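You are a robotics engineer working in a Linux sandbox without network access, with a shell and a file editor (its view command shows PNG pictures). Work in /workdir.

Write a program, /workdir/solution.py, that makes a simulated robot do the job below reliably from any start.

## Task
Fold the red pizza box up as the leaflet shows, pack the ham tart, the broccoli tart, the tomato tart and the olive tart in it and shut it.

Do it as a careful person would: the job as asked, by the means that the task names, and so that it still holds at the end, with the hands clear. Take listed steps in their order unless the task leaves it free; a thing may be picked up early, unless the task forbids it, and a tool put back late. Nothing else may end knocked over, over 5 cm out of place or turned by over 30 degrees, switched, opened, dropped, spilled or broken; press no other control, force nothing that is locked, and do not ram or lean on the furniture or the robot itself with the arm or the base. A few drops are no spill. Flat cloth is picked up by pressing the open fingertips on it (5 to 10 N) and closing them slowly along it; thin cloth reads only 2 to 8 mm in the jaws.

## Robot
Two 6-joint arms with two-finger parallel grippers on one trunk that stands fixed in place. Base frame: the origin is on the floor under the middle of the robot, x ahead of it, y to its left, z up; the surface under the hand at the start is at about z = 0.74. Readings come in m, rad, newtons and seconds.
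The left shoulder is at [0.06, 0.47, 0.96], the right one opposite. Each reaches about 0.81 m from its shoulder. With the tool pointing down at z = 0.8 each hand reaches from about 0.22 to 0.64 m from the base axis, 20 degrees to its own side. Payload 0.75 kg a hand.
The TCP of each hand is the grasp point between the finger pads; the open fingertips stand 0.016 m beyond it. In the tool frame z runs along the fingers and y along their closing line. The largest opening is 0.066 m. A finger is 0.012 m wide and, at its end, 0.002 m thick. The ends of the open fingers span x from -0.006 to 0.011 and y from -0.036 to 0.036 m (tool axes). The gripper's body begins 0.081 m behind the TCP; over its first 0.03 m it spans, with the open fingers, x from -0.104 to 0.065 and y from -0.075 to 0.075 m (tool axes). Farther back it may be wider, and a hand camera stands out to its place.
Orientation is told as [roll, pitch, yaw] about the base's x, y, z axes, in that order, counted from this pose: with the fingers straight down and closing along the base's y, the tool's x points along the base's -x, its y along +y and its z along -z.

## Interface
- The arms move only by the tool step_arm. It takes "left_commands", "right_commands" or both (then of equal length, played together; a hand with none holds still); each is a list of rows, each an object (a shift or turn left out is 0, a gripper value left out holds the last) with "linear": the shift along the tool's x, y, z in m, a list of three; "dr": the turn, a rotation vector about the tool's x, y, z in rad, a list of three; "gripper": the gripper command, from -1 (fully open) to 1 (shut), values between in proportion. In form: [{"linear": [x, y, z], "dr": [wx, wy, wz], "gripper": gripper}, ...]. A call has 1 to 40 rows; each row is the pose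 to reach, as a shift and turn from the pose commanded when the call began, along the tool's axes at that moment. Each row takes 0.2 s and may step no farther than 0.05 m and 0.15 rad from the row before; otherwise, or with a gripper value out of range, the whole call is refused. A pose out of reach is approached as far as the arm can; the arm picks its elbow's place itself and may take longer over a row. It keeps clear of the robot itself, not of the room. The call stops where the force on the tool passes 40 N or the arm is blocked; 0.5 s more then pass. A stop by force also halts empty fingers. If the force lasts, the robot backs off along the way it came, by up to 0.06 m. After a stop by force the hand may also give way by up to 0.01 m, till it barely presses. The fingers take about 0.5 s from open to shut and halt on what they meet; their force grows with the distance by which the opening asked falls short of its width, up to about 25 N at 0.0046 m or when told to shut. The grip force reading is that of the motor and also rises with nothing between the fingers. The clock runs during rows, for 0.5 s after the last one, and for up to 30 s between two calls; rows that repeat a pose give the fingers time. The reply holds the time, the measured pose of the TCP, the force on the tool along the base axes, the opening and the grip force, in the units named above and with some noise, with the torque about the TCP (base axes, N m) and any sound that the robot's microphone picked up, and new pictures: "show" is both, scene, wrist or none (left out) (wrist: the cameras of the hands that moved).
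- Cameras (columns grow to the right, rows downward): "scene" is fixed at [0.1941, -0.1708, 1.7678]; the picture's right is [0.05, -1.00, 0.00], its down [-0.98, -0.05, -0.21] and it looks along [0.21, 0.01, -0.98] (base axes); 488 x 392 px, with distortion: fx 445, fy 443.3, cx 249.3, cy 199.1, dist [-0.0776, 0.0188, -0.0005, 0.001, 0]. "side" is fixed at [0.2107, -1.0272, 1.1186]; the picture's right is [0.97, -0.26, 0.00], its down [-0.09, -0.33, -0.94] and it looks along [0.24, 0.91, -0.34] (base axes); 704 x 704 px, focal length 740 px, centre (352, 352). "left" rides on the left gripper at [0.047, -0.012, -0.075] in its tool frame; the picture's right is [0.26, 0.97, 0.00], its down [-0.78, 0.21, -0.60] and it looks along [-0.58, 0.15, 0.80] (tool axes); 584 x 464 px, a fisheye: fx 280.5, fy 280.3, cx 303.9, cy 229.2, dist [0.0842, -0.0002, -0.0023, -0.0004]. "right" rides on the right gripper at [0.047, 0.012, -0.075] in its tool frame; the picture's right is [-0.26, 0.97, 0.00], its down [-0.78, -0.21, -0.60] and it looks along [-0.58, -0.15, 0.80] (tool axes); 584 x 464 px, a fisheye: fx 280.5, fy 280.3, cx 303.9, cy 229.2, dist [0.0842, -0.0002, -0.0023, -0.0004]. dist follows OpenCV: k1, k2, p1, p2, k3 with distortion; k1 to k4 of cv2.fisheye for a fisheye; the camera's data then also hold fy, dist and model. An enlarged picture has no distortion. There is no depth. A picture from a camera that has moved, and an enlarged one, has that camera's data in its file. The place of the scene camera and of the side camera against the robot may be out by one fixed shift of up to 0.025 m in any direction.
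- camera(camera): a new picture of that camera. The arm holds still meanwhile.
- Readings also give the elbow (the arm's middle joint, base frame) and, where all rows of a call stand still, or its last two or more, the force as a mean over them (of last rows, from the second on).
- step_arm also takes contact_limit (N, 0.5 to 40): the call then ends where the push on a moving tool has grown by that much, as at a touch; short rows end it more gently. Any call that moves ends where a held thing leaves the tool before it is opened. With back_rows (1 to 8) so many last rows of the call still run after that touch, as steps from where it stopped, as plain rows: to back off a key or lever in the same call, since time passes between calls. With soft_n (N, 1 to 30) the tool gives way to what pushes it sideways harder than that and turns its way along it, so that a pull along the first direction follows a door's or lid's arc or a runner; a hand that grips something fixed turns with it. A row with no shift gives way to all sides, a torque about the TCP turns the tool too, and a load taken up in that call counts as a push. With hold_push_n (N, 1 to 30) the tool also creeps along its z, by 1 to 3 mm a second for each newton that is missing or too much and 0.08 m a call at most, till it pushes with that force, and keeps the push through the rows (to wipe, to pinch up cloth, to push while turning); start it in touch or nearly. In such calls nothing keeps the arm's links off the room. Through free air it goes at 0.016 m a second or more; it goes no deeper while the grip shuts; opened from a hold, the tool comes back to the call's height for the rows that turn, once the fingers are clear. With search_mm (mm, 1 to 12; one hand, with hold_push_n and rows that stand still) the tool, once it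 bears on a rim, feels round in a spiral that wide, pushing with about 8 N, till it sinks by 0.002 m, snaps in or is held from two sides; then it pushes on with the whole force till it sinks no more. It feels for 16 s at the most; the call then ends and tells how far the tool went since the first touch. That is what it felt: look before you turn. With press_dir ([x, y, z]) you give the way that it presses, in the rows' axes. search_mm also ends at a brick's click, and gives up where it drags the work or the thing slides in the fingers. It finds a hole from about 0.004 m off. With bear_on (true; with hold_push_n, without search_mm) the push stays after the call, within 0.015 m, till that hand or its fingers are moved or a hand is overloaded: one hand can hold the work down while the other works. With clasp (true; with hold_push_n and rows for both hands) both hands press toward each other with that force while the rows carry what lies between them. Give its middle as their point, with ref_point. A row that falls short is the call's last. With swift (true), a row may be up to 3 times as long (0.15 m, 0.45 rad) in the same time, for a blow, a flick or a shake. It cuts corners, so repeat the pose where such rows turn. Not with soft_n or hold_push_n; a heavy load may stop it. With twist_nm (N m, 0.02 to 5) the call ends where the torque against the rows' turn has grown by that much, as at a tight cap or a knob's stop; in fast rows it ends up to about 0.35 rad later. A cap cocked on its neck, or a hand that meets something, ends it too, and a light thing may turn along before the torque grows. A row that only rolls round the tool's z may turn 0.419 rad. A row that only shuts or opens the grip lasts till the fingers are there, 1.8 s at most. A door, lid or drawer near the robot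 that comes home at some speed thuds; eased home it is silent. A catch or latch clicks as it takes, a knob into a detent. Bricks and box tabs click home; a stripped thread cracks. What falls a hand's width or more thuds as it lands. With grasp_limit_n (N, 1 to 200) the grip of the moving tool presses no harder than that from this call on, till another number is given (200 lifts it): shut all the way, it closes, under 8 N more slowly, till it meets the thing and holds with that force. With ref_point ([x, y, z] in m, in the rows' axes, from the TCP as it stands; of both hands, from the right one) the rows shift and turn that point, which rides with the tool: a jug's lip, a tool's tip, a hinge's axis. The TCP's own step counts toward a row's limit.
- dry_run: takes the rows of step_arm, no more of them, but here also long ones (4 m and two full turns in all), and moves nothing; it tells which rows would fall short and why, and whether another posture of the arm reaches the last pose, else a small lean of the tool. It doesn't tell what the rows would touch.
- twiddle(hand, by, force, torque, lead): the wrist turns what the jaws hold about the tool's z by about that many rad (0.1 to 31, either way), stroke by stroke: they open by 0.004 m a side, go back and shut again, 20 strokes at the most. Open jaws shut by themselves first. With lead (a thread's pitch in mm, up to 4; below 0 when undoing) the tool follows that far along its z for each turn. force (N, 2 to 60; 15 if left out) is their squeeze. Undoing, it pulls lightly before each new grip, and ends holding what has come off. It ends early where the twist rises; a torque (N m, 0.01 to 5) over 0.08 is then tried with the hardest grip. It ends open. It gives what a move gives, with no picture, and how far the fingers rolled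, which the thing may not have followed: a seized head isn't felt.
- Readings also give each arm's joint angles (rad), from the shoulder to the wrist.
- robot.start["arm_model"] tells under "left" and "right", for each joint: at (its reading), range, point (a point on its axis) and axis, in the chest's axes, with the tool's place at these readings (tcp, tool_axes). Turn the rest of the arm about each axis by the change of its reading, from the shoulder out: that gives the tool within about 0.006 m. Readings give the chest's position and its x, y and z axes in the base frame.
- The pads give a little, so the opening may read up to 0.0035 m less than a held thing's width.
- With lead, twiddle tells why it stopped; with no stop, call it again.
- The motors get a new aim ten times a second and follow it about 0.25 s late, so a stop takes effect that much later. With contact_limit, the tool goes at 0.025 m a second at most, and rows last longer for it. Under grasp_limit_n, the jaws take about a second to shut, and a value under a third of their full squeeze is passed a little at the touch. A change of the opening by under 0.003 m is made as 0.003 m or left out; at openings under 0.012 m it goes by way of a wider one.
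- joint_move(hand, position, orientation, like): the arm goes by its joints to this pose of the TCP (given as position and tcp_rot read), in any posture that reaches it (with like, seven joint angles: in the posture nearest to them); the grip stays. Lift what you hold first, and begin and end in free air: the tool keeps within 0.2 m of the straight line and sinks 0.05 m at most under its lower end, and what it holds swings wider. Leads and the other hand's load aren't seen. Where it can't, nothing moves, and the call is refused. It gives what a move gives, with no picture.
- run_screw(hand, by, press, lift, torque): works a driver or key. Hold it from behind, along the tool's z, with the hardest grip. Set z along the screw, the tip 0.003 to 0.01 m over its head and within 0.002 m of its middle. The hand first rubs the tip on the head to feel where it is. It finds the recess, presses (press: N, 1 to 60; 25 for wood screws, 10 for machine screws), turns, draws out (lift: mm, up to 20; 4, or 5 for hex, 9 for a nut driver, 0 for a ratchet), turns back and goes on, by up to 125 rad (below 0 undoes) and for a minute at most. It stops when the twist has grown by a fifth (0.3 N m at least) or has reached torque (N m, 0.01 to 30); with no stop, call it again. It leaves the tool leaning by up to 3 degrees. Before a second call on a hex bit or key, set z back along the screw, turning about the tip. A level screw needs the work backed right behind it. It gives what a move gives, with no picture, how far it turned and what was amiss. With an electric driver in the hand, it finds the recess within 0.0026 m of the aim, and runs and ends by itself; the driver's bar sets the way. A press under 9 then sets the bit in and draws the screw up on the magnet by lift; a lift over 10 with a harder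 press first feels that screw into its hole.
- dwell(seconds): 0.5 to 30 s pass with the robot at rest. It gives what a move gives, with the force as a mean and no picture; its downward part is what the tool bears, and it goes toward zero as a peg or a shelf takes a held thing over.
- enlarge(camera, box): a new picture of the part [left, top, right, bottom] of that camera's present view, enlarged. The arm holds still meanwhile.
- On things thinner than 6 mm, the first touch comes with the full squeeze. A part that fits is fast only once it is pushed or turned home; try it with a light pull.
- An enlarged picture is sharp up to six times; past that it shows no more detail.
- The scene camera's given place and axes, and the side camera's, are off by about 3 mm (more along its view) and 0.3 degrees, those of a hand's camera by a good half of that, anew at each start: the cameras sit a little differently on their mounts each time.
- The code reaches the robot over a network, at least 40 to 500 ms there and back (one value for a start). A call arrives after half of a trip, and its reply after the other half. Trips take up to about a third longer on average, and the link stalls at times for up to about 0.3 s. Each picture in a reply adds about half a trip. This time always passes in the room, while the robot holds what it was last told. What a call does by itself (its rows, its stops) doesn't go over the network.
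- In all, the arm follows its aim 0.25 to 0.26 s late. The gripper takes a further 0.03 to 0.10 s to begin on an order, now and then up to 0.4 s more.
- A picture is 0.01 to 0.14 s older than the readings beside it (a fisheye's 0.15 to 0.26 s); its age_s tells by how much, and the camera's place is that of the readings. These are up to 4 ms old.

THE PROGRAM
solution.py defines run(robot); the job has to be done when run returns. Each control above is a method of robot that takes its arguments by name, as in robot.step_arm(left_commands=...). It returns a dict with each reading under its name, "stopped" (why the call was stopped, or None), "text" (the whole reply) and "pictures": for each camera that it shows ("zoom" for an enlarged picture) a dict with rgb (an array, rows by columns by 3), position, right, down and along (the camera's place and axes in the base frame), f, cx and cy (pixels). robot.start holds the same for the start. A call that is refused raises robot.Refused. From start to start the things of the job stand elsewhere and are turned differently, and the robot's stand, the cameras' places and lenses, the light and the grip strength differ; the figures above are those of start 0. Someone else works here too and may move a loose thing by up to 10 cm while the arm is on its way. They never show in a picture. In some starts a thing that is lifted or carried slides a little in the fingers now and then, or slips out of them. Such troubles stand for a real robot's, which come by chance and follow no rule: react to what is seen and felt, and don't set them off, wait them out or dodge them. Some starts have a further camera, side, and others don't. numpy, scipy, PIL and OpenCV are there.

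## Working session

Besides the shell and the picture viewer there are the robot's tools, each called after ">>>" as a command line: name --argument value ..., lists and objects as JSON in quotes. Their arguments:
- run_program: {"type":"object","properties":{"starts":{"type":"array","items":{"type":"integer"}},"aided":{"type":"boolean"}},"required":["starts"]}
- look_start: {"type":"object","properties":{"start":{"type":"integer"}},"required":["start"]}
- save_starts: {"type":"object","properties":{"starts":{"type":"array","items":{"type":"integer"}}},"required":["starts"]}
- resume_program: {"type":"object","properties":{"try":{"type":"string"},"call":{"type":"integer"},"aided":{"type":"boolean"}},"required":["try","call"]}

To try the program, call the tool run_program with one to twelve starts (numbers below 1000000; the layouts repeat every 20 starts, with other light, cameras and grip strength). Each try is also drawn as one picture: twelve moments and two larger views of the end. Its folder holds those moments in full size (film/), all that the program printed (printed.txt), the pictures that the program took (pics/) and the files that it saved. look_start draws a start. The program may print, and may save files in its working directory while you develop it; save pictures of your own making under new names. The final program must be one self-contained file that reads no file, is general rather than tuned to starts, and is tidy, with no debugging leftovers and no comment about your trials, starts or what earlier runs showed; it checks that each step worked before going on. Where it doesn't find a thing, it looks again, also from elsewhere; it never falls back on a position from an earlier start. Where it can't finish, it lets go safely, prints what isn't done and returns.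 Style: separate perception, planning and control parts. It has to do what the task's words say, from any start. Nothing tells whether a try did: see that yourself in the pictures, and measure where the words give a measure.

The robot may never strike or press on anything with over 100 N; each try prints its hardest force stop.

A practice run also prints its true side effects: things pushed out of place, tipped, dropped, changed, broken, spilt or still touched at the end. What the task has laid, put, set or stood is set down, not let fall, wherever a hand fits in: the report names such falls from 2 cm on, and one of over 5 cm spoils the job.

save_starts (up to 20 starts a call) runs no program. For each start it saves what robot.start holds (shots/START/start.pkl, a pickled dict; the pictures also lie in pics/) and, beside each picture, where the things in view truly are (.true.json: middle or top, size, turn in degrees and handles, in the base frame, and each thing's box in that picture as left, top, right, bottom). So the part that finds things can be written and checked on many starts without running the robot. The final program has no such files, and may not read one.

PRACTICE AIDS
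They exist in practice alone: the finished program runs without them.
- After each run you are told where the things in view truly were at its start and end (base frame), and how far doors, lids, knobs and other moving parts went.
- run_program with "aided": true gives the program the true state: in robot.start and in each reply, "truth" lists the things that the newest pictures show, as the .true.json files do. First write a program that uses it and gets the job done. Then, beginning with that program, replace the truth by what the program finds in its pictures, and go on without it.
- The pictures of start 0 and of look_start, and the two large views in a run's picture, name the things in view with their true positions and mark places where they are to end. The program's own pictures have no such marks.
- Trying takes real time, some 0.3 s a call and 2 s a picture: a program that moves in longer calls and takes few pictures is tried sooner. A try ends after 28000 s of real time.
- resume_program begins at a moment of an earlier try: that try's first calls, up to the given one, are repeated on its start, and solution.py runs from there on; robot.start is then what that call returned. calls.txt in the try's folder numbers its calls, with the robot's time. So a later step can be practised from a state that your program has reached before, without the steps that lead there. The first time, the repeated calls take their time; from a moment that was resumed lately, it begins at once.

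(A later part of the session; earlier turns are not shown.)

View /workdir/tmp/a.png

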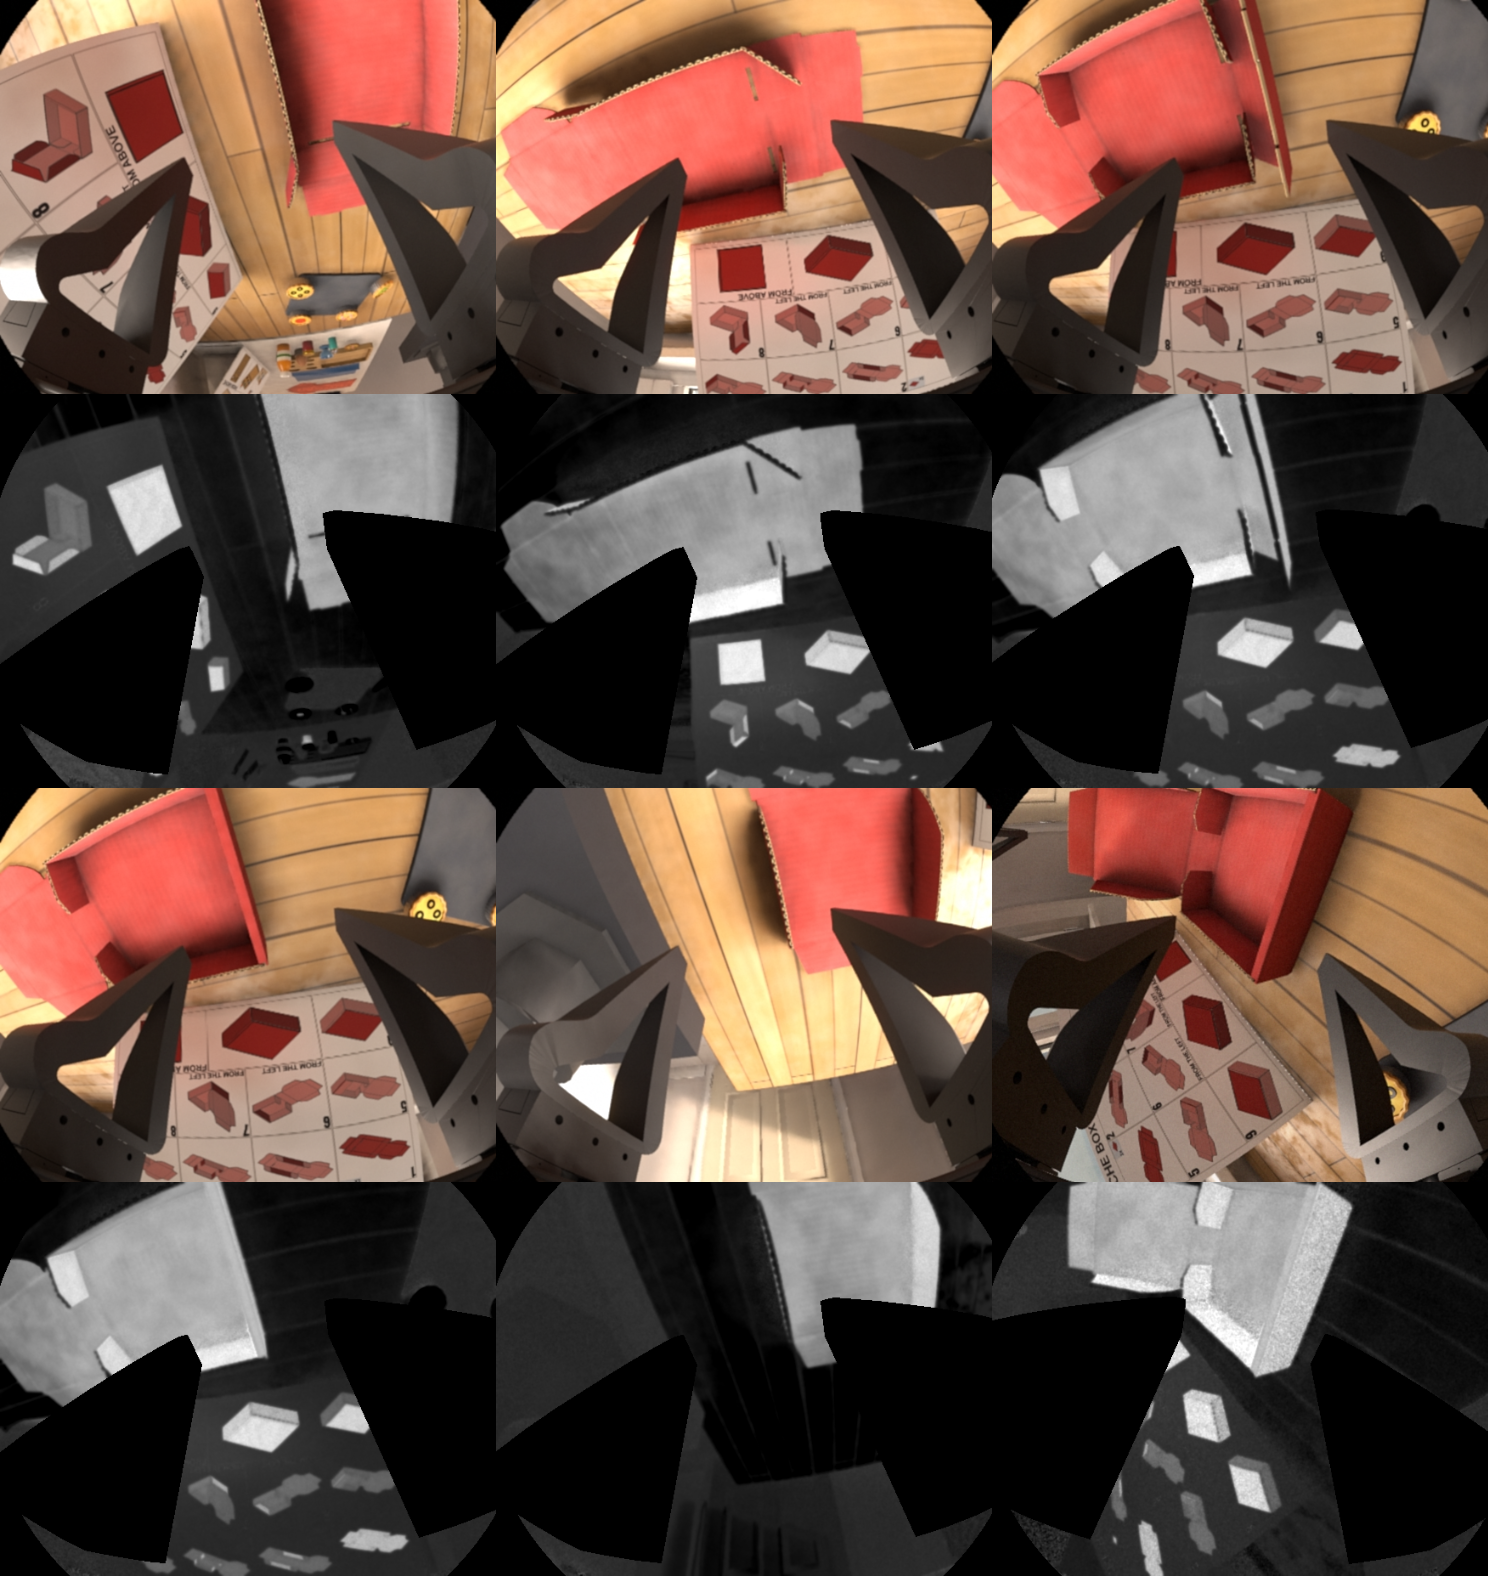

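```bash
cd /workdir && ls && wc -l dev/*.py && cat dev/b_box.py
```

```text
__pycache__
dev
lg
mk
old
pics
runs
shots
sim
solution.py
start0
tmp
   155 dev/a_geo.py
   149 dev/b_box.py
   336 dev/c_see.py
    23 dev/cal0.py
    17 dev/e1.py
    26 dev/e10.py
     3 dev/e11.py
     8 dev/e12.py
    10 dev/e13.py
    19 dev/e14.py
    10 dev/e15.py
    34 dev/e16.py
     8 dev/e17.py
     7 dev/e18.py
    36 dev/e19.py
    22 dev/e2.py
    15 dev/e20.py
    44 dev/e21.py
    29 dev/e22.py
    13 dev/e23.py
     6 dev/e24.py
     2 dev/e25.py
    16 dev/e3.py
    22 dev/e4.py
    19 dev/e5.py
    13 dev/e6.py
    23 dev/e7.py
    16 dev/e8.py
    26 dev/e9.py
   397 dev/e_plan.py
   201 dev/f_ctl.py
   536 dev/g_job.py
    33 dev/kin0.py
    70 dev/lib0.py
    11 dev/mont.py
    31 dev/pin0.py
    59 dev/vis0.py
    72 dev/x_dev.py
  2517 total
# ---------------------------------------------------------------------------
# The box: its die-cut shape, and where its panels are once creases are bent
# ---------------------------------------------------------------------------

TABLE = 0.74
CARD = 3 * MM


@dataclass
class Panel:
    """A panel of the flat blank: x toward the left side, y toward the front wall."""

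    parent: str
    hinge: np.ndarray
    out: np.ndarray
    corners: np.ndarray

    @property
    def length(self):
        return ((self.corners - self.hinge) @ self.out).max()

    def depth(self, points):
        """How far points of the blank's plane lie inside the (convex) panel."""
        a = self.corners[:, :2]
        side = np.roll(a, -1, axis=0) - a
        inward = np.stack([-side[:, 1], side[:, 0]], axis=1) / np.linalg.norm(side, axis=1)[:, None]
        return (points[:, :2] @ inward.T - (a * inward).sum(1)).min(1)


def die_cut():
    panels = {}

    def add(name, parent, hinge, out, corners):
        corners = np.array([(*c, 0) for c in corners]) * MM
        if np.cross(corners[1] - corners[0], corners[2] - corners[1])[2] < 0:
            corners = corners[::-1]
        panels[name] = Panel(parent, vec(*hinge, 0) * MM, vec(*out, 0), corners)

    def strip(name, parent, y0, x0, y1, x1):
        add(name, parent, (0, y0), (0, np.sign(y1 - y0)), [(x0, y0), (x1, y1), (-x1, y1), (-x0, y0)])

    strip("base", "", -91.6, 86.5, 91.6, 86.5)
    strip("front wall", "base", 91.6, 88, 144.7, 88)
    strip("wall top", "front wall", 144.7, 84.4, 151.5, 84.4)
    strip("inner wall", "wall top", 151.5, 84.4, 202.6, 81.2)
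    strip("back wall", "base", -91.6, 88, -145, 88)
    strip("lid", "back wall", -145, 82, -317.5, 82)
    strip("flap", "lid", -317.5, 76, -361.5, 65.5)
    side = [(86.5, -88.3), (139.7, -88.3), (139.7, 88.3), (86.5, 88.3)]
    ear = [(90.1, 88.3), (137.8, 88.3), (137.8, 128.1), (127.9, 148.3), (90.1, 148.3)]
    wing = [(82, -151), (91, -152.5), (103, -160), (115, -177), (126.5, -200), (126.5, -293), (82, -310)]
    for hand, sx in (("left", 1), ("right", -1)):
        add(f"{hand} side", "base", (sx * 86.5, 0), (sx, 0), [(sx * x, y) for x, y in side])
        add(f"{hand} wing", "lid", (sx * 82, -246), (sx, 0), [(sx * x, y) for x, y in wing])
        for end, sy in (("front", 1), ("back", -1)):
            add(f"{hand} {end} ear", f"{hand} side", (sx * 114, sy * 88.3), (0, sy),
                [(sx * x, sy * y) for x, y in ear])
    return panels


PANELS = die_cut()
NAMES = list(PANELS)
TAB_SPAN, SLOT_SPAN = (32 * MM, 65 * MM), (83.1 * MM, 87.7 * MM)


def cut_edges(step=4 * MM):
    """Points along the blank's cut edges, their outward normals and their panels' numbers."""
    rows = []

    def add(name, a, b):
        length = np.linalg.norm(b - a)
        normal = np.cross((b - a) / length, Z)
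        for s in np.arange(3 * MM, length - 2.5 * MM, step):
            point = a + (b - a) * s / length
            tab = name == "inner wall" and normal[1] > 0.9 and \
                TAB_SPAN[0] - 3 * MM < abs(point[0]) < TAB_SPAN[1] + 3 * MM
            beyond = (point + normal * 0.5 * MM)[None]
            joined = any(other != name and p.depth(beyond)[0] > 0 for other, p in PANELS.items())
            if not tab and not joined:
                rows.append((point, normal, NAMES.index(name)))

    for name, panel in PANELS.items():
        for a, b in zip(panel.corners, np.roll(panel.corners, -1, axis=0)):
            add(name, a, b)
    for low, high in (TAB_SPAN, (-TAB_SPAN[1], -TAB_SPAN[0])):
        add("base", vec(high, SLOT_SPAN[0], 0), vec(low, SLOT_SPAN[0], 0))
        add("base", vec(low, SLOT_SPAN[1], 0), vec(high, SLOT_SPAN[1], 0))
    return [np.array(column) for column in zip(*rows)]


EDGE_POINTS, EDGE_NORMALS, EDGE_PANELS = cut_edges()


def carried_by(name):
    """The panel and all that hang on it."""
    return [name] + [n for child, p in PANELS.items() if p.parent == name for n in carried_by(child)]


@dataclass
class Box:
    """Where the middle of the base lies (on its underside), and each crease's angle."""

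    p: np.ndarray
    heading: float
    angles: dict = field(default_factory=lambda: dict.fromkeys(NAMES[1:], 0.0))

    @property
    def R(self):
        return rot_z(self.heading)

    def at(self, x, y, z=0.0):
        return self.p + self.R @ vec(x, y, z)

    def bent(self, **angles):
        return replace(self, angles={**self.angles, **angles})

    def frames(self):
        """For each panel, the shift and turn that take it from the flat blank to its place."""
        frames = {"base": (self.p + Z * CARD / 2, self.R)}
        for name in NAMES[1:]:
            panel = PANELS[name]
            p, R = frames[panel.parent]
            a = self.angles[name]
            bent = R @ (rot_x(a * panel.out[1]) if panel.out[1] else rot_y(-a * panel.out[0]))
            frames[name] = (p + (R - bent) @ panel.hinge, bent)
        return [np.array(column) for column in zip(*frames.values())]

    def place(self, points, panels):
        """World positions of points of the flat blank that lie on the numbered panels."""
        p, R = self.frames()
        return p[panels] + np.einsum("nij,nj->ni", R[panels], points)

    def point(self, name, x, y, z=0.0):
        return self.place(vec(x, y, z)[None], [NAMES.index(name)])[0]

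    def outlines(self):
        return [p + panel.corners @ R.T for p, R, panel in zip(*self.frames(), PANELS.values())]

    def hides(self, eye, points, panels):
        """Which points are hidden from the eye by another panel."""
        hidden = np.zeros(len(points), bool)
        for number, (p, R, panel) in enumerate(zip(*self.frames(), PANELS.values())):
            start, ends = (eye - p) @ R, (points - p) @ R
            behind = (ends[:, 2] * np.sign(start[2]) < 0) & (panels != number)
            t = start[2] / np.where(behind, start[2] - ends[:, 2], 1.0)
            hidden |= behind & (panel.depth(start + (ends - start) * t[:, None]) > -2.5 * MM)
        return hidden
```

```bash
cd /workdir && cat dev/c_see.py
```

```text
# ---------------------------------------------------------------------------
# Perception
# ---------------------------------------------------------------------------


class View:
    """A picture, the camera's lens and pose, and how red each pixel is."""

    FINGER = np.array([(x, y, z) for z, xs, ys in ((19, (-7, 10), (-2, 4)), (-62, (-26, 25), (5, 44)))
                       for x in xs for y in ys]) * MM

    def __init__(self, picture):
        self.lens, self.rgb = picture, np.asarray(picture["rgb"])
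        self.p = np.array(picture["position"], float)
        u, _, vt = np.linalg.svd(np.stack([picture[k] for k in ("right", "down", "along")], axis=1))
        self.R = u @ vt
        self.pivot = self.p
        self.log = np.log(cv2.GaussianBlur(self.rgb.astype(np.float32), (0, 0), 0.7) + 8)
        self.red = self.log @ np.float32([1, -2, 1])
        self.yellow = self.log @ np.float32([0, 1, -1])
        self.clear = np.ones(self.red.shape, np.uint8)

    def mask_hand(self, p, R, width):
        """Leave out the fingers of the hand that carries the camera, and the lens's dark rim."""
        rows, columns = np.indices(self.clear.shape)
        self.clear[np.hypot(columns - self.lens["cx"], rows - self.lens["cy"]) > 1.15 * self.lens["f"]] = 0
        t = np.linspace(0, 1, 9)[:, None, None, None]
        for sign in (1, -1):
            corners = (self.FINGER + Y * width / 2) * (1, sign, 1)
            chords = (corners[:, None] * t + corners * (1 - t)).reshape(-1, 3)
            hull = cv2.convexHull(self.project(p + chords @ R.T).astype(np.int32))
            cv2.fillConvexPoly(self.clear, hull, 0)

    def pixels(self, local):
        lens, x, y, z = self.lens, local[..., 0], local[..., 1], local[..., 2]
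        if lens.get("model") == "fisheye":
            r = np.hypot(x, y) + 1e-12
            t = np.arctan2(r, z)
            scale = t * np.polyval([*lens["dist"][::-1], 1], np.minimum(t, 1.5) ** 2) / r
            x, y = x * scale, y * scale
        else:
            z = np.maximum(z, 1e-3)
            x, y = x / z, y / z
            if lens.get("dist") is not None:
                k1, k2, p1, p2, k3 = lens["dist"]
                r2 = np.minimum(x * x + y * y, 1.5)
                scale = 1 + r2 * (k1 + r2 * (k2 + r2 * k3))
                x, y = (x * scale + 2 * p1 * x * y + p2 * (r2 + 2 * x * x),
                        y * scale + 2 * p2 * x * y + p1 * (r2 + 2 * y * y))
        return np.stack([lens["f"] * x + lens["cx"], lens.get("fy", lens["f"]) * y + lens["cy"]], axis=-1)

    def project(self, points):
        return self.pixels((points - self.p) @ self.R)

    def sample(self, image, pixels, outside=0.0):
        return map_coordinates(image, [pixels[..., 1], pixels[..., 0]], order=1, cval=outside, output=float)

    def sees(self, pixels):
        return self.sample(self.clear, pixels) > 0.99


@dataclass
class Edges:
    """Points on the box's cut edges, with where and which way round they show in a picture."""

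    points: np.ndarray
    panels: np.ndarray
    pixels: np.ndarray
    normals: np.ndarray

    def __getitem__(self, which):
        return Edges(self.points[which], self.panels[which], self.pixels[which], self.normals[which])

    def __len__(self):
        return len(self.points)

    def misfit(self, view, box, p, R):
        """Distance in pixels from each edge as seen to the box as a camera at p, R would see it."""
        local = (box.place(self.points, self.panels) - p) @ R
        return ((view.pixels(local) - self.pixels) * self.normals).sum(1)


def expected_edges(view, box, names=NAMES):
    """The rims of the red faces that are turned toward the camera and in plain sight."""
    chosen = np.isin(EDGE_PANELS, [NAMES.index(name) for name in names])
    flat, out, panels = EDGE_POINTS[chosen], EDGE_NORMALS[chosen], EDGE_PANELS[chosen]
    sight = view.p - box.place(flat, panels)
    facing = (sight * box.frames()[1][panels, :, 2]).sum(1) / np.linalg.norm(sight, axis=1)
    flat = flat + np.outer(np.sign(facing), Z * CARD / 2)
    points = box.place(flat, panels)
    pixels = view.project(points)
    along = view.project(box.place(flat + np.cross(Z, out) * MM, panels)) - pixels
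    normals = along[:, ::-1] * (1, -1) / np.linalg.norm(along, axis=1)[:, None]
    across = ((view.project(box.place(flat + out * MM, panels)) - pixels) * normals).sum(1)
    normals *= np.sign(across)[:, None]
    plain = view.sees(pixels) & ~box.hides(view.p, points, panels) & (np.abs(facing) > 0.07)
    return Edges(flat, panels, pixels, normals)[plain]


def red_steps(view, edges, reach):
    """How sharply the red falls off at each half pixel within reach of the expected edges."""
    offsets = np.arange(-reach - 2.5, reach + 2.51, 0.5)
    lines = edges.pixels[:, None] + edges.normals[:, None] * offsets[:, None]
    red = np.where(view.sees(lines), view.sample(view.red, lines), np.nan)
    smooth = (red[:, :-2] + red[:, 1:-1] + red[:, 2:]) / 3
    steps = np.where(smooth[:, :-6] > 0.4, smooth[:, :-6] - smooth[:, 6:], 0.0)
    return offsets[4:-4], np.nan_to_num(steps)


def measured_edges(view, edges, reach):
    """Those expected edges that show within reach, moved to where they do."""
    offsets, steps = red_steps(view, edges, reach)
    rows = np.arange(len(edges))
    peak = (steps[:, 1:-1] >= steps[:, :-2]) & (steps[:, 1:-1] > steps[:, 2:])
    nearness = 1 - 0.4 * np.abs(offsets[1:-1]) / reach
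    best = (np.minimum(steps[:, 1:-1], 0.6) * peak * nearness).argmax(1) + 1
    before, top, after = (steps[rows, best + k] for k in (-1, 0, 1))
    shift = offsets[best] + 0.25 * (before - after) / np.minimum(before - 2 * top + after, -1e-6)
    found = (top > 0.2) & peak[rows, best - 1]
    return replace(edges, pixels=edges.pixels + edges.normals * shift[:, None])[found]


def robust_solve(misfit, start, spread, scale, rounds=3):
    """Gauss-Newton on pixel misfits, heeding outliers little; each unknown is drawn toward 0."""
    x = start.copy()
    for _ in range(rounds):
        r = misfit(x)
        J = np.stack([(misfit(x + 1e-6 * e) - r) / 1e-6 for e in np.eye(len(x))], axis=1)
        weight = 0.25 / (1 + (r / scale) ** 2) ** 2
        information = J.T @ (J * weight[:, None]) + np.diag(spread ** -2.0)
        x -= np.linalg.solve(information, J.T @ (r * weight) + x / spread ** 2)
    return x, np.sqrt(np.diag(np.linalg.inv(information)))


@dataclass
class Sighting:
    """The box as fitted to a picture."""

    box: Box
    edges: Edges
    share: float
    doubt: dict


def fit_box(view, box, reaches, loose=(), slack=1.0, names=NAMES):
    """Fit the box's place and its creases' angles to the edges in a picture.

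    The loose creases may be at any angle, the others near the known one. Slack
    scales how far the camera's height and lean are distrusted.
    """
    creases = [name for name in NAMES[1:] if name in loose or abs(box.angles[name]) > 0.01]
    spread = vec(0.03, 0.03, 1.5 * MM * slack, 0.2, rad(0.4) * slack, rad(0.4) * slack,
                 *(rad(30 if name in loose else 1.5) for name in creases))

    def state(x):
        angles = {name: box.angles[name] + change for name, change in zip(creases, x[6:])}
        lean = rot_x(x[4]) @ rot_y(x[5])
        return (Box(box.p + x[:3], box.heading + x[3], {**box.angles, **angles}),
                view.pivot + lean @ (view.p - view.pivot), lean @ view.R)

    x, leaned = np.zeros(len(spread)), copy(view)
    for reach in reaches:
        fitted, leaned.p, leaned.R = state(x)
        expected = expected_edges(leaned, fitted, names)
        edges = measured_edges(view, expected, reach)
        x, doubt = robust_solve(lambda x: edges.misfit(view, *state(x)), x, spread, max(1.0, reach / 2))
    edges = edges[np.abs(edges.misfit(view, *state(x))) < 1.2]
    return Sighting(state(x)[0], edges, len(edges) / max(len(expected), 60),
                    {"place": np.hypot(*doubt[:2]), **dict(zip(creases, doubt[6:]))})


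def scan_creases(view, box, names, low, high):
    """The box with these creases at the common angle at which their panels' edges show best."""
    def score(angle):
        edges = expected_edges(view, box.bent(**dict.fromkeys(names, angle)), carried_by(names[0]))
        steps = red_steps(view, edges, 1.5)[1].max(1)
        return np.clip(steps, 0, 0.5).sum() / (len(edges) + 8)

    best = max(np.arange(low, high, rad(2) / len(names)), key=score)
    return box.bent(**dict.fromkeys(names, best))


def search_box(view, box, headings, radius):
    """The box moved to where, within radius of its place, its red shape fits the picture best."""
    cell, half = 4 * MM, 100
    count = int(radius / cell) + half
    dx, dy = np.meshgrid(*[np.arange(-count, count + 1) * cell] * 2)
    pixels = view.project(np.stack([box.p[0] + dx, box.p[1] + dy, np.full_like(dx, TABLE)], axis=-1))
    seen = view.sees(pixels)
    red = np.clip((view.sample(view.red - np.median(view.red), pixels) - 0.3) / 0.25, 0, 1) * seen
    inside, beside = np.float32(red - 0.35 * seen), np.float32(red)
    best = (-np.inf, box)
    for heading in headings:
        shape = np.zeros((2 * half + 1, 2 * half + 1), np.float32)
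        for outline in replace(box, heading=heading).outlines():
            rays = outline - view.p
            shadow = view.p + rays * ((TABLE - view.p[2]) / np.minimum(rays[:, 2:], -0.02))
            cv2.fillConvexPoly(shape, np.round((shadow - box.p)[:, :2] / cell + half).astype(np.int32), 1)
        rim = cv2.dilate(shape, np.ones((9, 9))) - shape
        score = cv2.matchTemplate(inside, shape, cv2.TM_CCORR) - 2 * cv2.matchTemplate(beside, rim, cv2.TM_CCORR)
        _, top, _, place = cv2.minMaxLoc(score)
        if top > best[0]:
            shift = (vec(*place, 0) - (count - half) * (X + Y)) * cell
            best = (top, replace(box, p=box.p + shift, heading=heading))
    return best[1]


@dataclass
class Shot:
    """A wrist picture of the flat blank, for calibrating the arm that took it."""

    q: np.ndarray
    view: View
    edges: Edges


def calibrate(arm, shots, box, box_known):
    """Find the arm's joint offsets and its camera's seat; returns the box and the misfit in pixels."""
    shift, place = (6 * MM, 1e-5) if box_known else (2 * MM, 0.03)
    spread = vec(*[0.05] * 6, *[shift] * 3, *[2 * MM] * 3, *[0.004] * 3, place, place, 3 * place)

    def apply(x):
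        arm.offset, arm.shift, arm.seat = x[:6], x[6:9], x[9:15]
        return replace(box, p=box.p + vec(*x[15:17], 0), heading=box.heading + x[17])

    def misfit(x):
        moved = apply(x)
        return np.concatenate([s.edges.misfit(s.view, moved, *arm.camera(s.q)) for s in shots])

    x = np.zeros(len(spread))
    for scale in (40, 6, 2):
        x, _ = robust_solve(misfit, x, spread, scale)
    error = np.median(np.abs(misfit(x)))
    return apply(x), error


TART_RADIUS, TART_HEIGHT, SLATE = 27 * MM, 22 * MM, 8 * MM
TART_TOP = TABLE + TART_HEIGHT + SLATE / 2
# How red or green each topping is beside the filling, and how fully it covers the tart's middle.
TOPPINGS = {"ham": (1.5, 0.07), "broccoli": (-0.62, 0.14), "tomato": (0.9, 0.72), "olive": (0.05, 0.04)}


@dataclass
class Tart:
    """The middle of a tart's top, its topping, and how clearly it showed (0 to 1)."""

    top: np.ndarray
    name: str
    clarity: float


def ring(count):
    angles = np.arange(count) * 2 * np.pi / count
    return np.stack([np.cos(angles), np.sin(angles), np.zeros(count)], axis=1)


def disc(radius, step):
    x, y = np.meshgrid(*[np.arange(-radius, radius + step / 2, step)] * 2)
    return np.stack([x, y, np.zeros_like(x)], axis=-1)[np.hypot(x, y) <= radius]


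def yellow_discs(view):
    """Places within the arms' reach where a patch of a tart's size is yellower than all round it."""
    cell = 2 * MM
    x, y = np.meshgrid(np.arange(0.16, 0.76, cell), np.arange(-0.46, 0.44, cell))
    grid = np.stack([x, y, np.full_like(x, TART_TOP)], axis=-1)
    pixels = view.project(grid)
    yellow = cv2.GaussianBlur(view.sample(view.yellow, pixels), (0, 0), 1)
    inner, outer = (np.where(view.sees(pixels), image, np.nan) for image in (cv2.dilate(yellow, None), yellow))

    def at(image, offset):
        return np.roll(image, -np.round(offset[1::-1] / cell).astype(int), axis=(0, 1))

    score = np.mean([np.nan_to_num(np.clip(at(inner, 19 * MM * d) - at(outer, 33 * MM * d), -0.1, 0.2))
                     for d in ring(16)], axis=0)
    score = cv2.GaussianBlur(score, (0, 0), 2)
    return grid[(score == cv2.dilate(score, np.ones((31, 31)))) & (score > 0.08)]


def tell_topping(view, top, R):
    """Name a tart's topping, and say how much it stands out from the yellow filling."""
    spots = disc(18 * MM, MM)
    pixels = view.project(top + spots @ R.T)
    colours = np.stack([view.sample(view.log[..., k], pixels) for k in range(3)], axis=1)
    golden = colours @ vec(1, 1, -1)
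    colours -= np.median(colours[golden >= np.percentile(golden, 70)], axis=0)
    strength = np.linalg.norm(colours, axis=1)
    topping = colours[strength >= np.percentile(strength, 80)].mean(0)
    contrast = np.linalg.norm(topping) + 1e-9
    cover = np.percentile(strength[np.linalg.norm(spots, axis=1) < 10 * MM], 20)
    traits = vec(topping @ vec(1, -2, 1), cover) / contrast
    name = min(TOPPINGS, key=lambda name: np.linalg.norm((traits - TOPPINGS[name]) * (1, 3)))
    return name, contrast * view.sees(pixels).all()


def fit_tart(view, guess):
    """Fit a circle, which may lean, to the crust's rim."""
    def state(x):
        return vec(guess[0], guess[1], TART_TOP) + x[:3], rot_x(x[3]) @ rot_y(x[4])

    def misfit(x):
        top, R = state(x)
        hits = view.p + rays * ((top - view.p) @ R[:, 2] / (rays @ R[:, 2]))[:, None]
        return (np.linalg.norm(hits - top, axis=1) - TART_RADIUS) / MM

    x, spokes = np.zeros(5), ring(60)
    for reach in (10, 6, 4):
        top, R = state(x)
        radii = TART_RADIUS + np.arange(-reach - 2, reach + 2.1, 0.5) * MM
        points = top + (spokes[:, None] * radii[:, None]) @ R.T
        pixels = view.project(points)
        yellow = np.where(view.sees(pixels), view.sample(view.yellow, pixels), np.nan)
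        steps = np.nan_to_num(sum(yellow[:, k:k - 8] - yellow[:, k + 5:len(radii) + k - 3] for k in range(4)) / 4)
        found = steps.max(1) > 0.08
        rays = points[np.arange(len(spokes)), steps.argmax(1) + 4][found] - view.p
        x, _ = robust_solve(misfit, x, vec(0.02, 0.02, 3 * MM, 0.15, 0.15), reach / 2.5)
    top, R = state(x)
    name, contrast = tell_topping(view, top, R)
    return Tart(top, name, (np.abs(misfit(x)) < 2).sum() / len(spokes) * min(1.0, contrast / 0.25))


def see_tarts(view):
    """The tarts that a picture shows from near by and from above, the clearest first."""
    tarts = [fit_tart(view, guess) for guess in yellow_discs(view)
             if np.linalg.norm(view.p - guess) < 0.45 and unit(view.p - guess)[2] > 0.5]
    return sorted((tart for tart in tarts if tart.clarity > 0.5), key=lambda tart: -tart.clarity)


def bareness(view, spot):
    """How much the colour varies round a spot of the table: little where nothing lies and no edge runs."""
    pixels = view.project(spot + disc(48 * MM, 4 * MM))
    if not view.sees(pixels).all():
        return np.inf
    return np.ptp(np.percentile(view.sample(view.yellow, pixels), (3, 97))) + view.sample(view.red, pixels).max()
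```

```bash
cd /workdir && sed -n 1,290p dev/g_job.py
```

```text
# ---------------------------------------------------------------------------
# The job
# ---------------------------------------------------------------------------

ELASTIC, KEPT = rad(15.5), 0.63
TART_GRIP = 3.5
SIDES = ("left side", "right side")
EARS = ("left front ear", "right front ear", "left back ear", "right back ear")
TRAY = [name for name in NAMES if name not in carried_by("back wall")]


class Job:
    def __init__(self, rig):
        self.rig = rig
        self.left, self.right = rig.left, rig.right
        self.box = None
        self.limit = None
        self.table_end = np.inf
        self.tarts = []

    def steps(self):
        return [("find the blank", self.prepare),
                ("fold the sides up", self.fold_sides),
                ("turn the ears in", self.fold_ears),
                ("fold the front wall up", self.raise_front),
                ("lock the inner wall", self.lock_front),
                ("fold the wings and the flap", self.fold_lid_flaps),
                ("raise the back wall", self.raise_back),
                *[(f"pack the {name} tart", partial(self.pack_tart, name)) for name in TOPPINGS],
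                ("shut the lid", self.shut_lid)]

    # -- moving about -------------------------------------------------------

    def park(self, arm):
        way = Way(vec(0.33, 0.27 if arm is self.left else -0.28, TABLE + 0.26), TOOL_DOWN)
        if np.linalg.norm(arm.goal.p - way.p) > 0.02:
            self.rig.travel(arm, way, max(way.p[2], arm.goal.p[2]), hold=0)

    def use(self, arm):
        """Make room for this arm."""
        self.park(self.right if arm is self.left else self.left)
        return arm

    def let_go(self):
        """Take the load off the hands that are down at the work, open them and draw them clear."""
        for arm in (self.left, self.right):
            p, R = arm.pose()
            if p[2] < TABLE + 0.2:
                way = Way(p, R, min(arm.width + 14 * MM, OPEN))
                self.rig.move(arm, [way], hold=2, grasp_limit_n=200)
                self.rig.move(arm, [arm.within_reach(way.shifted(Z * 30 * MM - R[:, 2] * 60 * MM))], speed=0.014)

    @contextmanager
    def attempt(self):
        """An action that is given up, with the hands clear, if something is in its way."""
        try:
            yield
        except Blocked as why:
            self.log("BLOCKED", why)
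            self.let_go()

    # -- looking ------------------------------------------------------------

    def prepare(self):
        self.find_blank()
        self.calibrate_arm(self.use(self.right))
        self.calibrate_arm(self.use(self.left))
        self.use(self.right)
        self.limit = np.maximum(extent(self.box)[1], (0.55, -np.inf))

    def find_blank(self):
        view = View(self.rig.robot.camera(camera="scene")["pictures"]["scene"])
        guess = search_box(view, Box(vec(0.4, -0.1, TABLE), 0.0), rad(np.arange(-180, 180, 4)), 0.5)
        self.box = fit_box(view, guess, (6, 4, 3, 2)).box

    def calibrate_arm(self, arm):
        rig, shots = self.rig, []
        for way in calibration_ways(arm.side, self.box):
            if arm.margin([way]) < 0.05:
                continue
            rig.travel(arm, way, TABLE + 0.12)
            view = rig.picture(arm)
            guess = search_box(view, self.box, self.box.heading + rad(np.arange(-10, 11, 2)), 0.08)
            seen = fit_box(view, guess, (20, 12, 8, 5, 3, 2), slack=8)
            if len(seen.edges) > 60 and seen.share > 0.5:
                shots.append(Shot(arm.q, view, seen.edges))
        self.box, error = calibrate(arm, shots, self.box, arm is self.left)
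        arm.goal = Way(*arm.pose())
        self.log("cal", arm.side, [len(s.edges) for s in shots], error, deg(arm.offset), arm.shift * 1000, arm.seat[:3] * 1000)

    def look(self, arm, way, ranges):
        """Update the box from a hand's camera; the named creases may be anywhere in their ranges."""
        self.rig.travel(arm, arm.within_reach(way), HOVER + TIP)
        self.see(self.rig.picture(arm), ranges)

    def near(self, name, below, above):
        """The range from so many degrees below a crease's known angle to so many above."""
        return {name: self.box.angles[name] + rad((-below, above))}

    def survey(self, flap, choice, ranges):
        way = flap.stance(self.box, 20 * MM, *choice[:2], 0.0).way(OPEN, height=170 * MM)
        self.look(self.right, way, ranges)

    def survey_ear(self, name, sign, ranges):
        panel = PANELS[name]
        spot = self.box.at(0.6 * PANELS[panel.parent].hinge[0], panel.hinge[1] * 0.6, CARD)
        way = Stance(spot, self.box.R @ panel.out, sign).way(OPEN, height=170 * MM)
        self.look(self.right, way, {**self.near(panel.parent, 12, 6), **ranges})

    def survey_front(self, ranges):
        self.survey(FLAPS["front wall"], (0, 1), ranges)

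    # -- bending one crease -------------------------------------------------

    def stand(self, stance, width, roll=0.0, yaw=0.0, slant=0.0):
        """Set the anchor finger down and press; returns the stance as it turned out."""
        rig, arm = self.rig, self.right
        high, *low = (stance.way(width, roll, yaw, height=h).shifted(stance.out * h * slant) for h in vec(75, 34, 8) * MM)
        rig.travel(arm, high, high.p[2], hold=0)
        rig.approach(arm, low)
        rig.move(arm, [stance.way(width, roll, yaw), stance.way(width, roll, yaw, press=10)], speed=0.003)
        felt = stance.as_felt(arm)
        sunk = Z * (felt.anchor - stance.anchor)[2]
        arm.goal = arm.goal.shifted(sunk)
        return replace(stance, anchor=stance.anchor + sunk)

    def lift_flap(self, flap, choice, top_roll=rad(35), grip=10.0, pull=5.0, press=24.0):
        """Pinch a low flap by its edge and roll the hand, so that friction takes the edge along."""
        rig, arm = self.rig, self.right
        inset = min(flap.widest_inset(self.box, 2.5 * MM), 16 * MM)
        first = rad(-2.3)
        width = min(flap.opening(self.box, inset, first), OPEN)
        wide = min(width + 4 * MM, OPEN)
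        stance = self.stand(flap.stance(self.box, inset, *choice), wide, first)
        rig.move(arm, [stance.way(wide, first, press=press), stance.way(width, first, squeeze=9 * MM, press=press)],
                 hold=2, grasp_limit_n=grip)
        held = arm.width
        ways, roll = [], first
        while roll < top_roll:
            roll = min(top_roll, roll + min(0.05, 0.006 * (1 + len(ways))))
            span = held - inset * (1 - np.cos(roll)) - (inset * np.sin(roll)) ** 2 / (2 * (width - inset))
            ways.append(stance.way(span, roll, squeeze=9 * MM, press=press, pull=pull))
        rig.move(arm, ways, turn=0.14, hold=0)
        self.log("lift w", width * 1000, held * 1000, arm.width * 1000, self.true(flap.creases))
        stance, held = stance.as_felt(arm), arm.width
        rig.move(arm, [stance.way(held, top_roll, squeeze=-3 * MM, press=8), stance.way(held + 3 * MM, top_roll),
                       stance.way(wide, top_roll, height=6 * MM), stance.way(wide, top_roll / 2, height=40 * MM),
                       stance.way(OPEN, height=85 * MM)], speed=0.012, grasp_limit_n=200)

    def overfold_flap(self, flap, choice, peak):
        """Squeeze a raised flap upright and roll it on over; True if that was all the way to the peak angle."""
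        rig, arm = self.rig, self.right
        inset = min(flap.widest_inset(self.box, 3 * MM), flap.deepest)
        final, peak = peak <= flap.highest_peak(inset), min(peak, flap.highest_peak(inset))
        stance = self.stand(flap.stance(self.box, inset, *choice), OPEN, slant=np.tan(FINGER_LEAN))
        bend, back = overfold_path(flap, self.box, stance, inset, peak)
        if not rig.move(arm, bend, speed=0.004, turn=0.05, hold=0, grasp_limit_n=200):
            final = False
        moved = stance.as_felt(arm).anchor - stance.anchor
        self.log("over", inset * 1000, deg(peak), "w", arm.goal.width * 1000, arm.width * 1000, arm.grip_force, "a", stance.out @ moved * 1000, moved[2] * 1000, "F", arm.force[2], self.true(flap.creases))
        if final:
            rig.dwell(20)
            self.log("dwelt", self.true(flap.creases))
        back = [way for way in back if way.R[:, 2] @ stance.out > np.sin(flap.away)]
        off = [stance.way(OPEN, flap.away, height=h).shifted(-stance.out * h * np.tan(flap.away)) for h in (6 * MM, 90 * MM)]
        rig.move(arm, back + off, speed=0.012)
        return final

    def fold_flap(self, name, rest, peak):
        """Bend a flap to about the peak angle, until it stays at the rest angle by itself."""
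        flap = FLAPS[name]
        crease, riders = flap.creases[-1], [rider for rider in carried_by(name)[1:] if rider != "wall top"]
        choice, _ = best_stance(self.right, flap, self.box)
        self.log("==", name, choice[0], choice[1], deg(choice[2]), _)
        self.survey(flap, choice, {})
        for _ in range(12):
            if flap.angle(self.box) > rest:
                return
            final = False
            with self.attempt():
                if flap.angle(self.box) < rad(30):
                    self.lift_flap(flap, choice)
                else:
                    final = self.overfold_flap(flap, choice, peak)
            ranges = {crease: (self.box.angles[crease] - rad(6), rad(102))}
            for rider in riders:
                ranges.update(self.near(rider, 36, 6))
            self.survey(flap, choice, ranges)
            if final:
                peak, rest = peak + min(rest + rad(3) - flap.angle(self.box), rad(8)), rest - rad(1.5)
        raise Failure(f"the {name} won't stay folded")

    def fold_ear(self, name, rest=rad(76), peak=rad(142)):
        """Turn an ear of an upright side in until it stays at the given angle."""
        def cost(sign):
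            stance, _, steps = ear_sweep(self.box, name, sign, peak)
            return strain(self.right, [stance.way(width, EAR_ROLL, yaw) for width, yaw in steps])

        self.log("==", name)
        self.survey_ear(name, min((1, -1), key=cost), self.near(name, 16, 16))
        for _ in range(6):
            if self.box.angles[name] > rest:
                return
            sign = min((1, -1), key=cost)
            with self.attempt():
                rest -= rad(2) * self.sweep_ear(name, sign, peak)
            self.survey_ear(name, sign, {name: (self.box.angles[name] - rad(20), rad(98))})
        raise Failure(f"the {name} won't stay folded")

    def sweep_ear(self, name, sign, peak):
        """One pinch at an ear; True if it went all the way to the peak angle."""
        rig, arm = self.rig, self.right
        stance, reached, steps = ear_sweep(self.box, name, sign, peak)
        stance = self.stand(stance, steps[0][0], EAR_ROLL, steps[0][1])
        path = [stance.way(width, EAR_ROLL, yaw, squeeze=2 * MM, press=24) for width, yaw in steps]
        final = rig.move(arm, path[::2] + path[-1:], speed=0.006, turn=0.12, hold=0) and reached > peak - rad(12)
        if final:
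            rig.dwell(15)
        self.log("ear", deg(reached), arm.width * 1000, (stance.as_felt(arm).anchor - stance.anchor) * 1000, arm.force[2], self.true([name, PANELS[name].parent]))
        back = steps[::-1][:1 + int((reached - KEPT * (reached - ELASTIC)) / rad(3)) + 4]
        rig.move(arm, [stance.way(width, EAR_ROLL, yaw, press=12) for width, yaw in back[2::3]]
                 + [stance.way(back[-1][0], EAR_ROLL, back[-1][1], height=h) for h in (6 * MM, 75 * MM)], speed=0.012)
        return final

    def slide_box(self, x, y, length):
        """Take an upright side by its faces and slide the box square, with room for so much of it in front."""
        rig, arm = self.rig, self.right
        places = [self.box] + slide_path(self.box, x, min(y, self.limit[1] - length), 0.0, self.limit)
        if np.linalg.norm(places[-1].p - self.box.p) < 10 * MM and abs(self.box.heading) < rad(3):
            return
        grips = [(name, sign) for name in SIDES for sign in (1, -1) if self.box.angles[name] > rad(65)]
        grip = min(grips, key=lambda grip: strain(arm, [wall_grip(b, *grip, 0.0) for b in places]))
        with self.attempt():
            rig.travel(arm, wall_grip(self.box, *grip, 30 * MM, 55 * MM), HOVER + TIP + 30 * MM, hold=0)
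            rig.approach(arm, [wall_grip(self.box, *grip, 30 * MM)])
            rig.move(arm, [wall_grip(self.box, *grip, 0.0)], hold=3, grasp_limit_n=20)
            self.log("slide", *grip, arm.width * 1000, arm.grip_force, places[-1].p * 1000)
            rig.move(arm, [wall_grip(b, *grip, 0.0, 1.5 * MM) for b in places], speed=0.01, turn=0.04)
            self.box = places[-1]
            rig.move(arm, [replace(arm.goal, width=30 * MM)], hold=2, grasp_limit_n=200)
            rig.move(arm, [wall_grip(self.box, *grip, 30 * MM, 90 * MM)], hold=0)
        self.survey_front({})

    # -- folding the box up -------------------------------------------------

    def fold_sides(self):
        for name in sorted(SIDES, key=lambda name: best_stance(self.right, FLAPS[name], self.box)[1]):
            self.fold_flap(name, rad(87), rad(158))
            self.slide_box(0.395, -0.24, 0.22)

    def fold_ears(self):
        for name in EARS:
            self.fold_ear(name)
        self.slide_box(0.395, -0.24, 0.22)

    def raise_front(self):
        """The front wall is too long to pinch, so the inner wall is creased first and serves as a handle."""
        self.fold_flap("inner wall", rad(87), rad(175))
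        self.slide_box(0.40, -0.24, 0.17)
        self.fold_flap("front wall", rad(47), rad(91))
        self.slide_box(0.40, -0.245, 0.135)

    def lock_front(self):
        for _ in range(4):
            for bend in rad((25, 15, 15)):
                if FLAPS["inner wall"].angle(self.box) > rad(58):
                    with self.attempt():
                        self.straighten_inner_wall(bend)
                    self.survey_front({**self.near("front wall", 14, 14), **self.near("wall top", 20, 4),
                                       "inner wall": rad((16, 100))})
            self.save("st")
            with self.attempt():
                self.roll_over()
                self.press_tabs()
                self.let_go()
            self.use(self.right)
            self.survey_front({"front wall": rad((10, 94)), "wall top": rad((0, 96)), "inner wall": rad((30, 100))})
            if self.box.angles["front wall"] > rad(84) and FLAPS["inner wall"].angle(self.box) > rad(165):
                self.box = self.box.bent(**dict.fromkeys((*SIDES, *EARS[:2], *carried_by("front wall")), rad(90)))
                return self.slide_box(0.385, -0.225, 0.095)
            if self.box.angles["front wall"] < rad(44):
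                self.fold_flap("front wall", rad(47), rad(91))
            self.slide_box(0.40, -0.245, 0.135)
        raise Failure("the tabs won't go into their slots")

    def straighten_inner_wall(self, bend):
        rig, arm = self.rig, self.right
        (high, around, touching), squeeze, back = straighten_path(self.box, 1, bend)
        rig.travel(arm, high, TABLE + 0.14)
        rig.approach(arm, [around])
```

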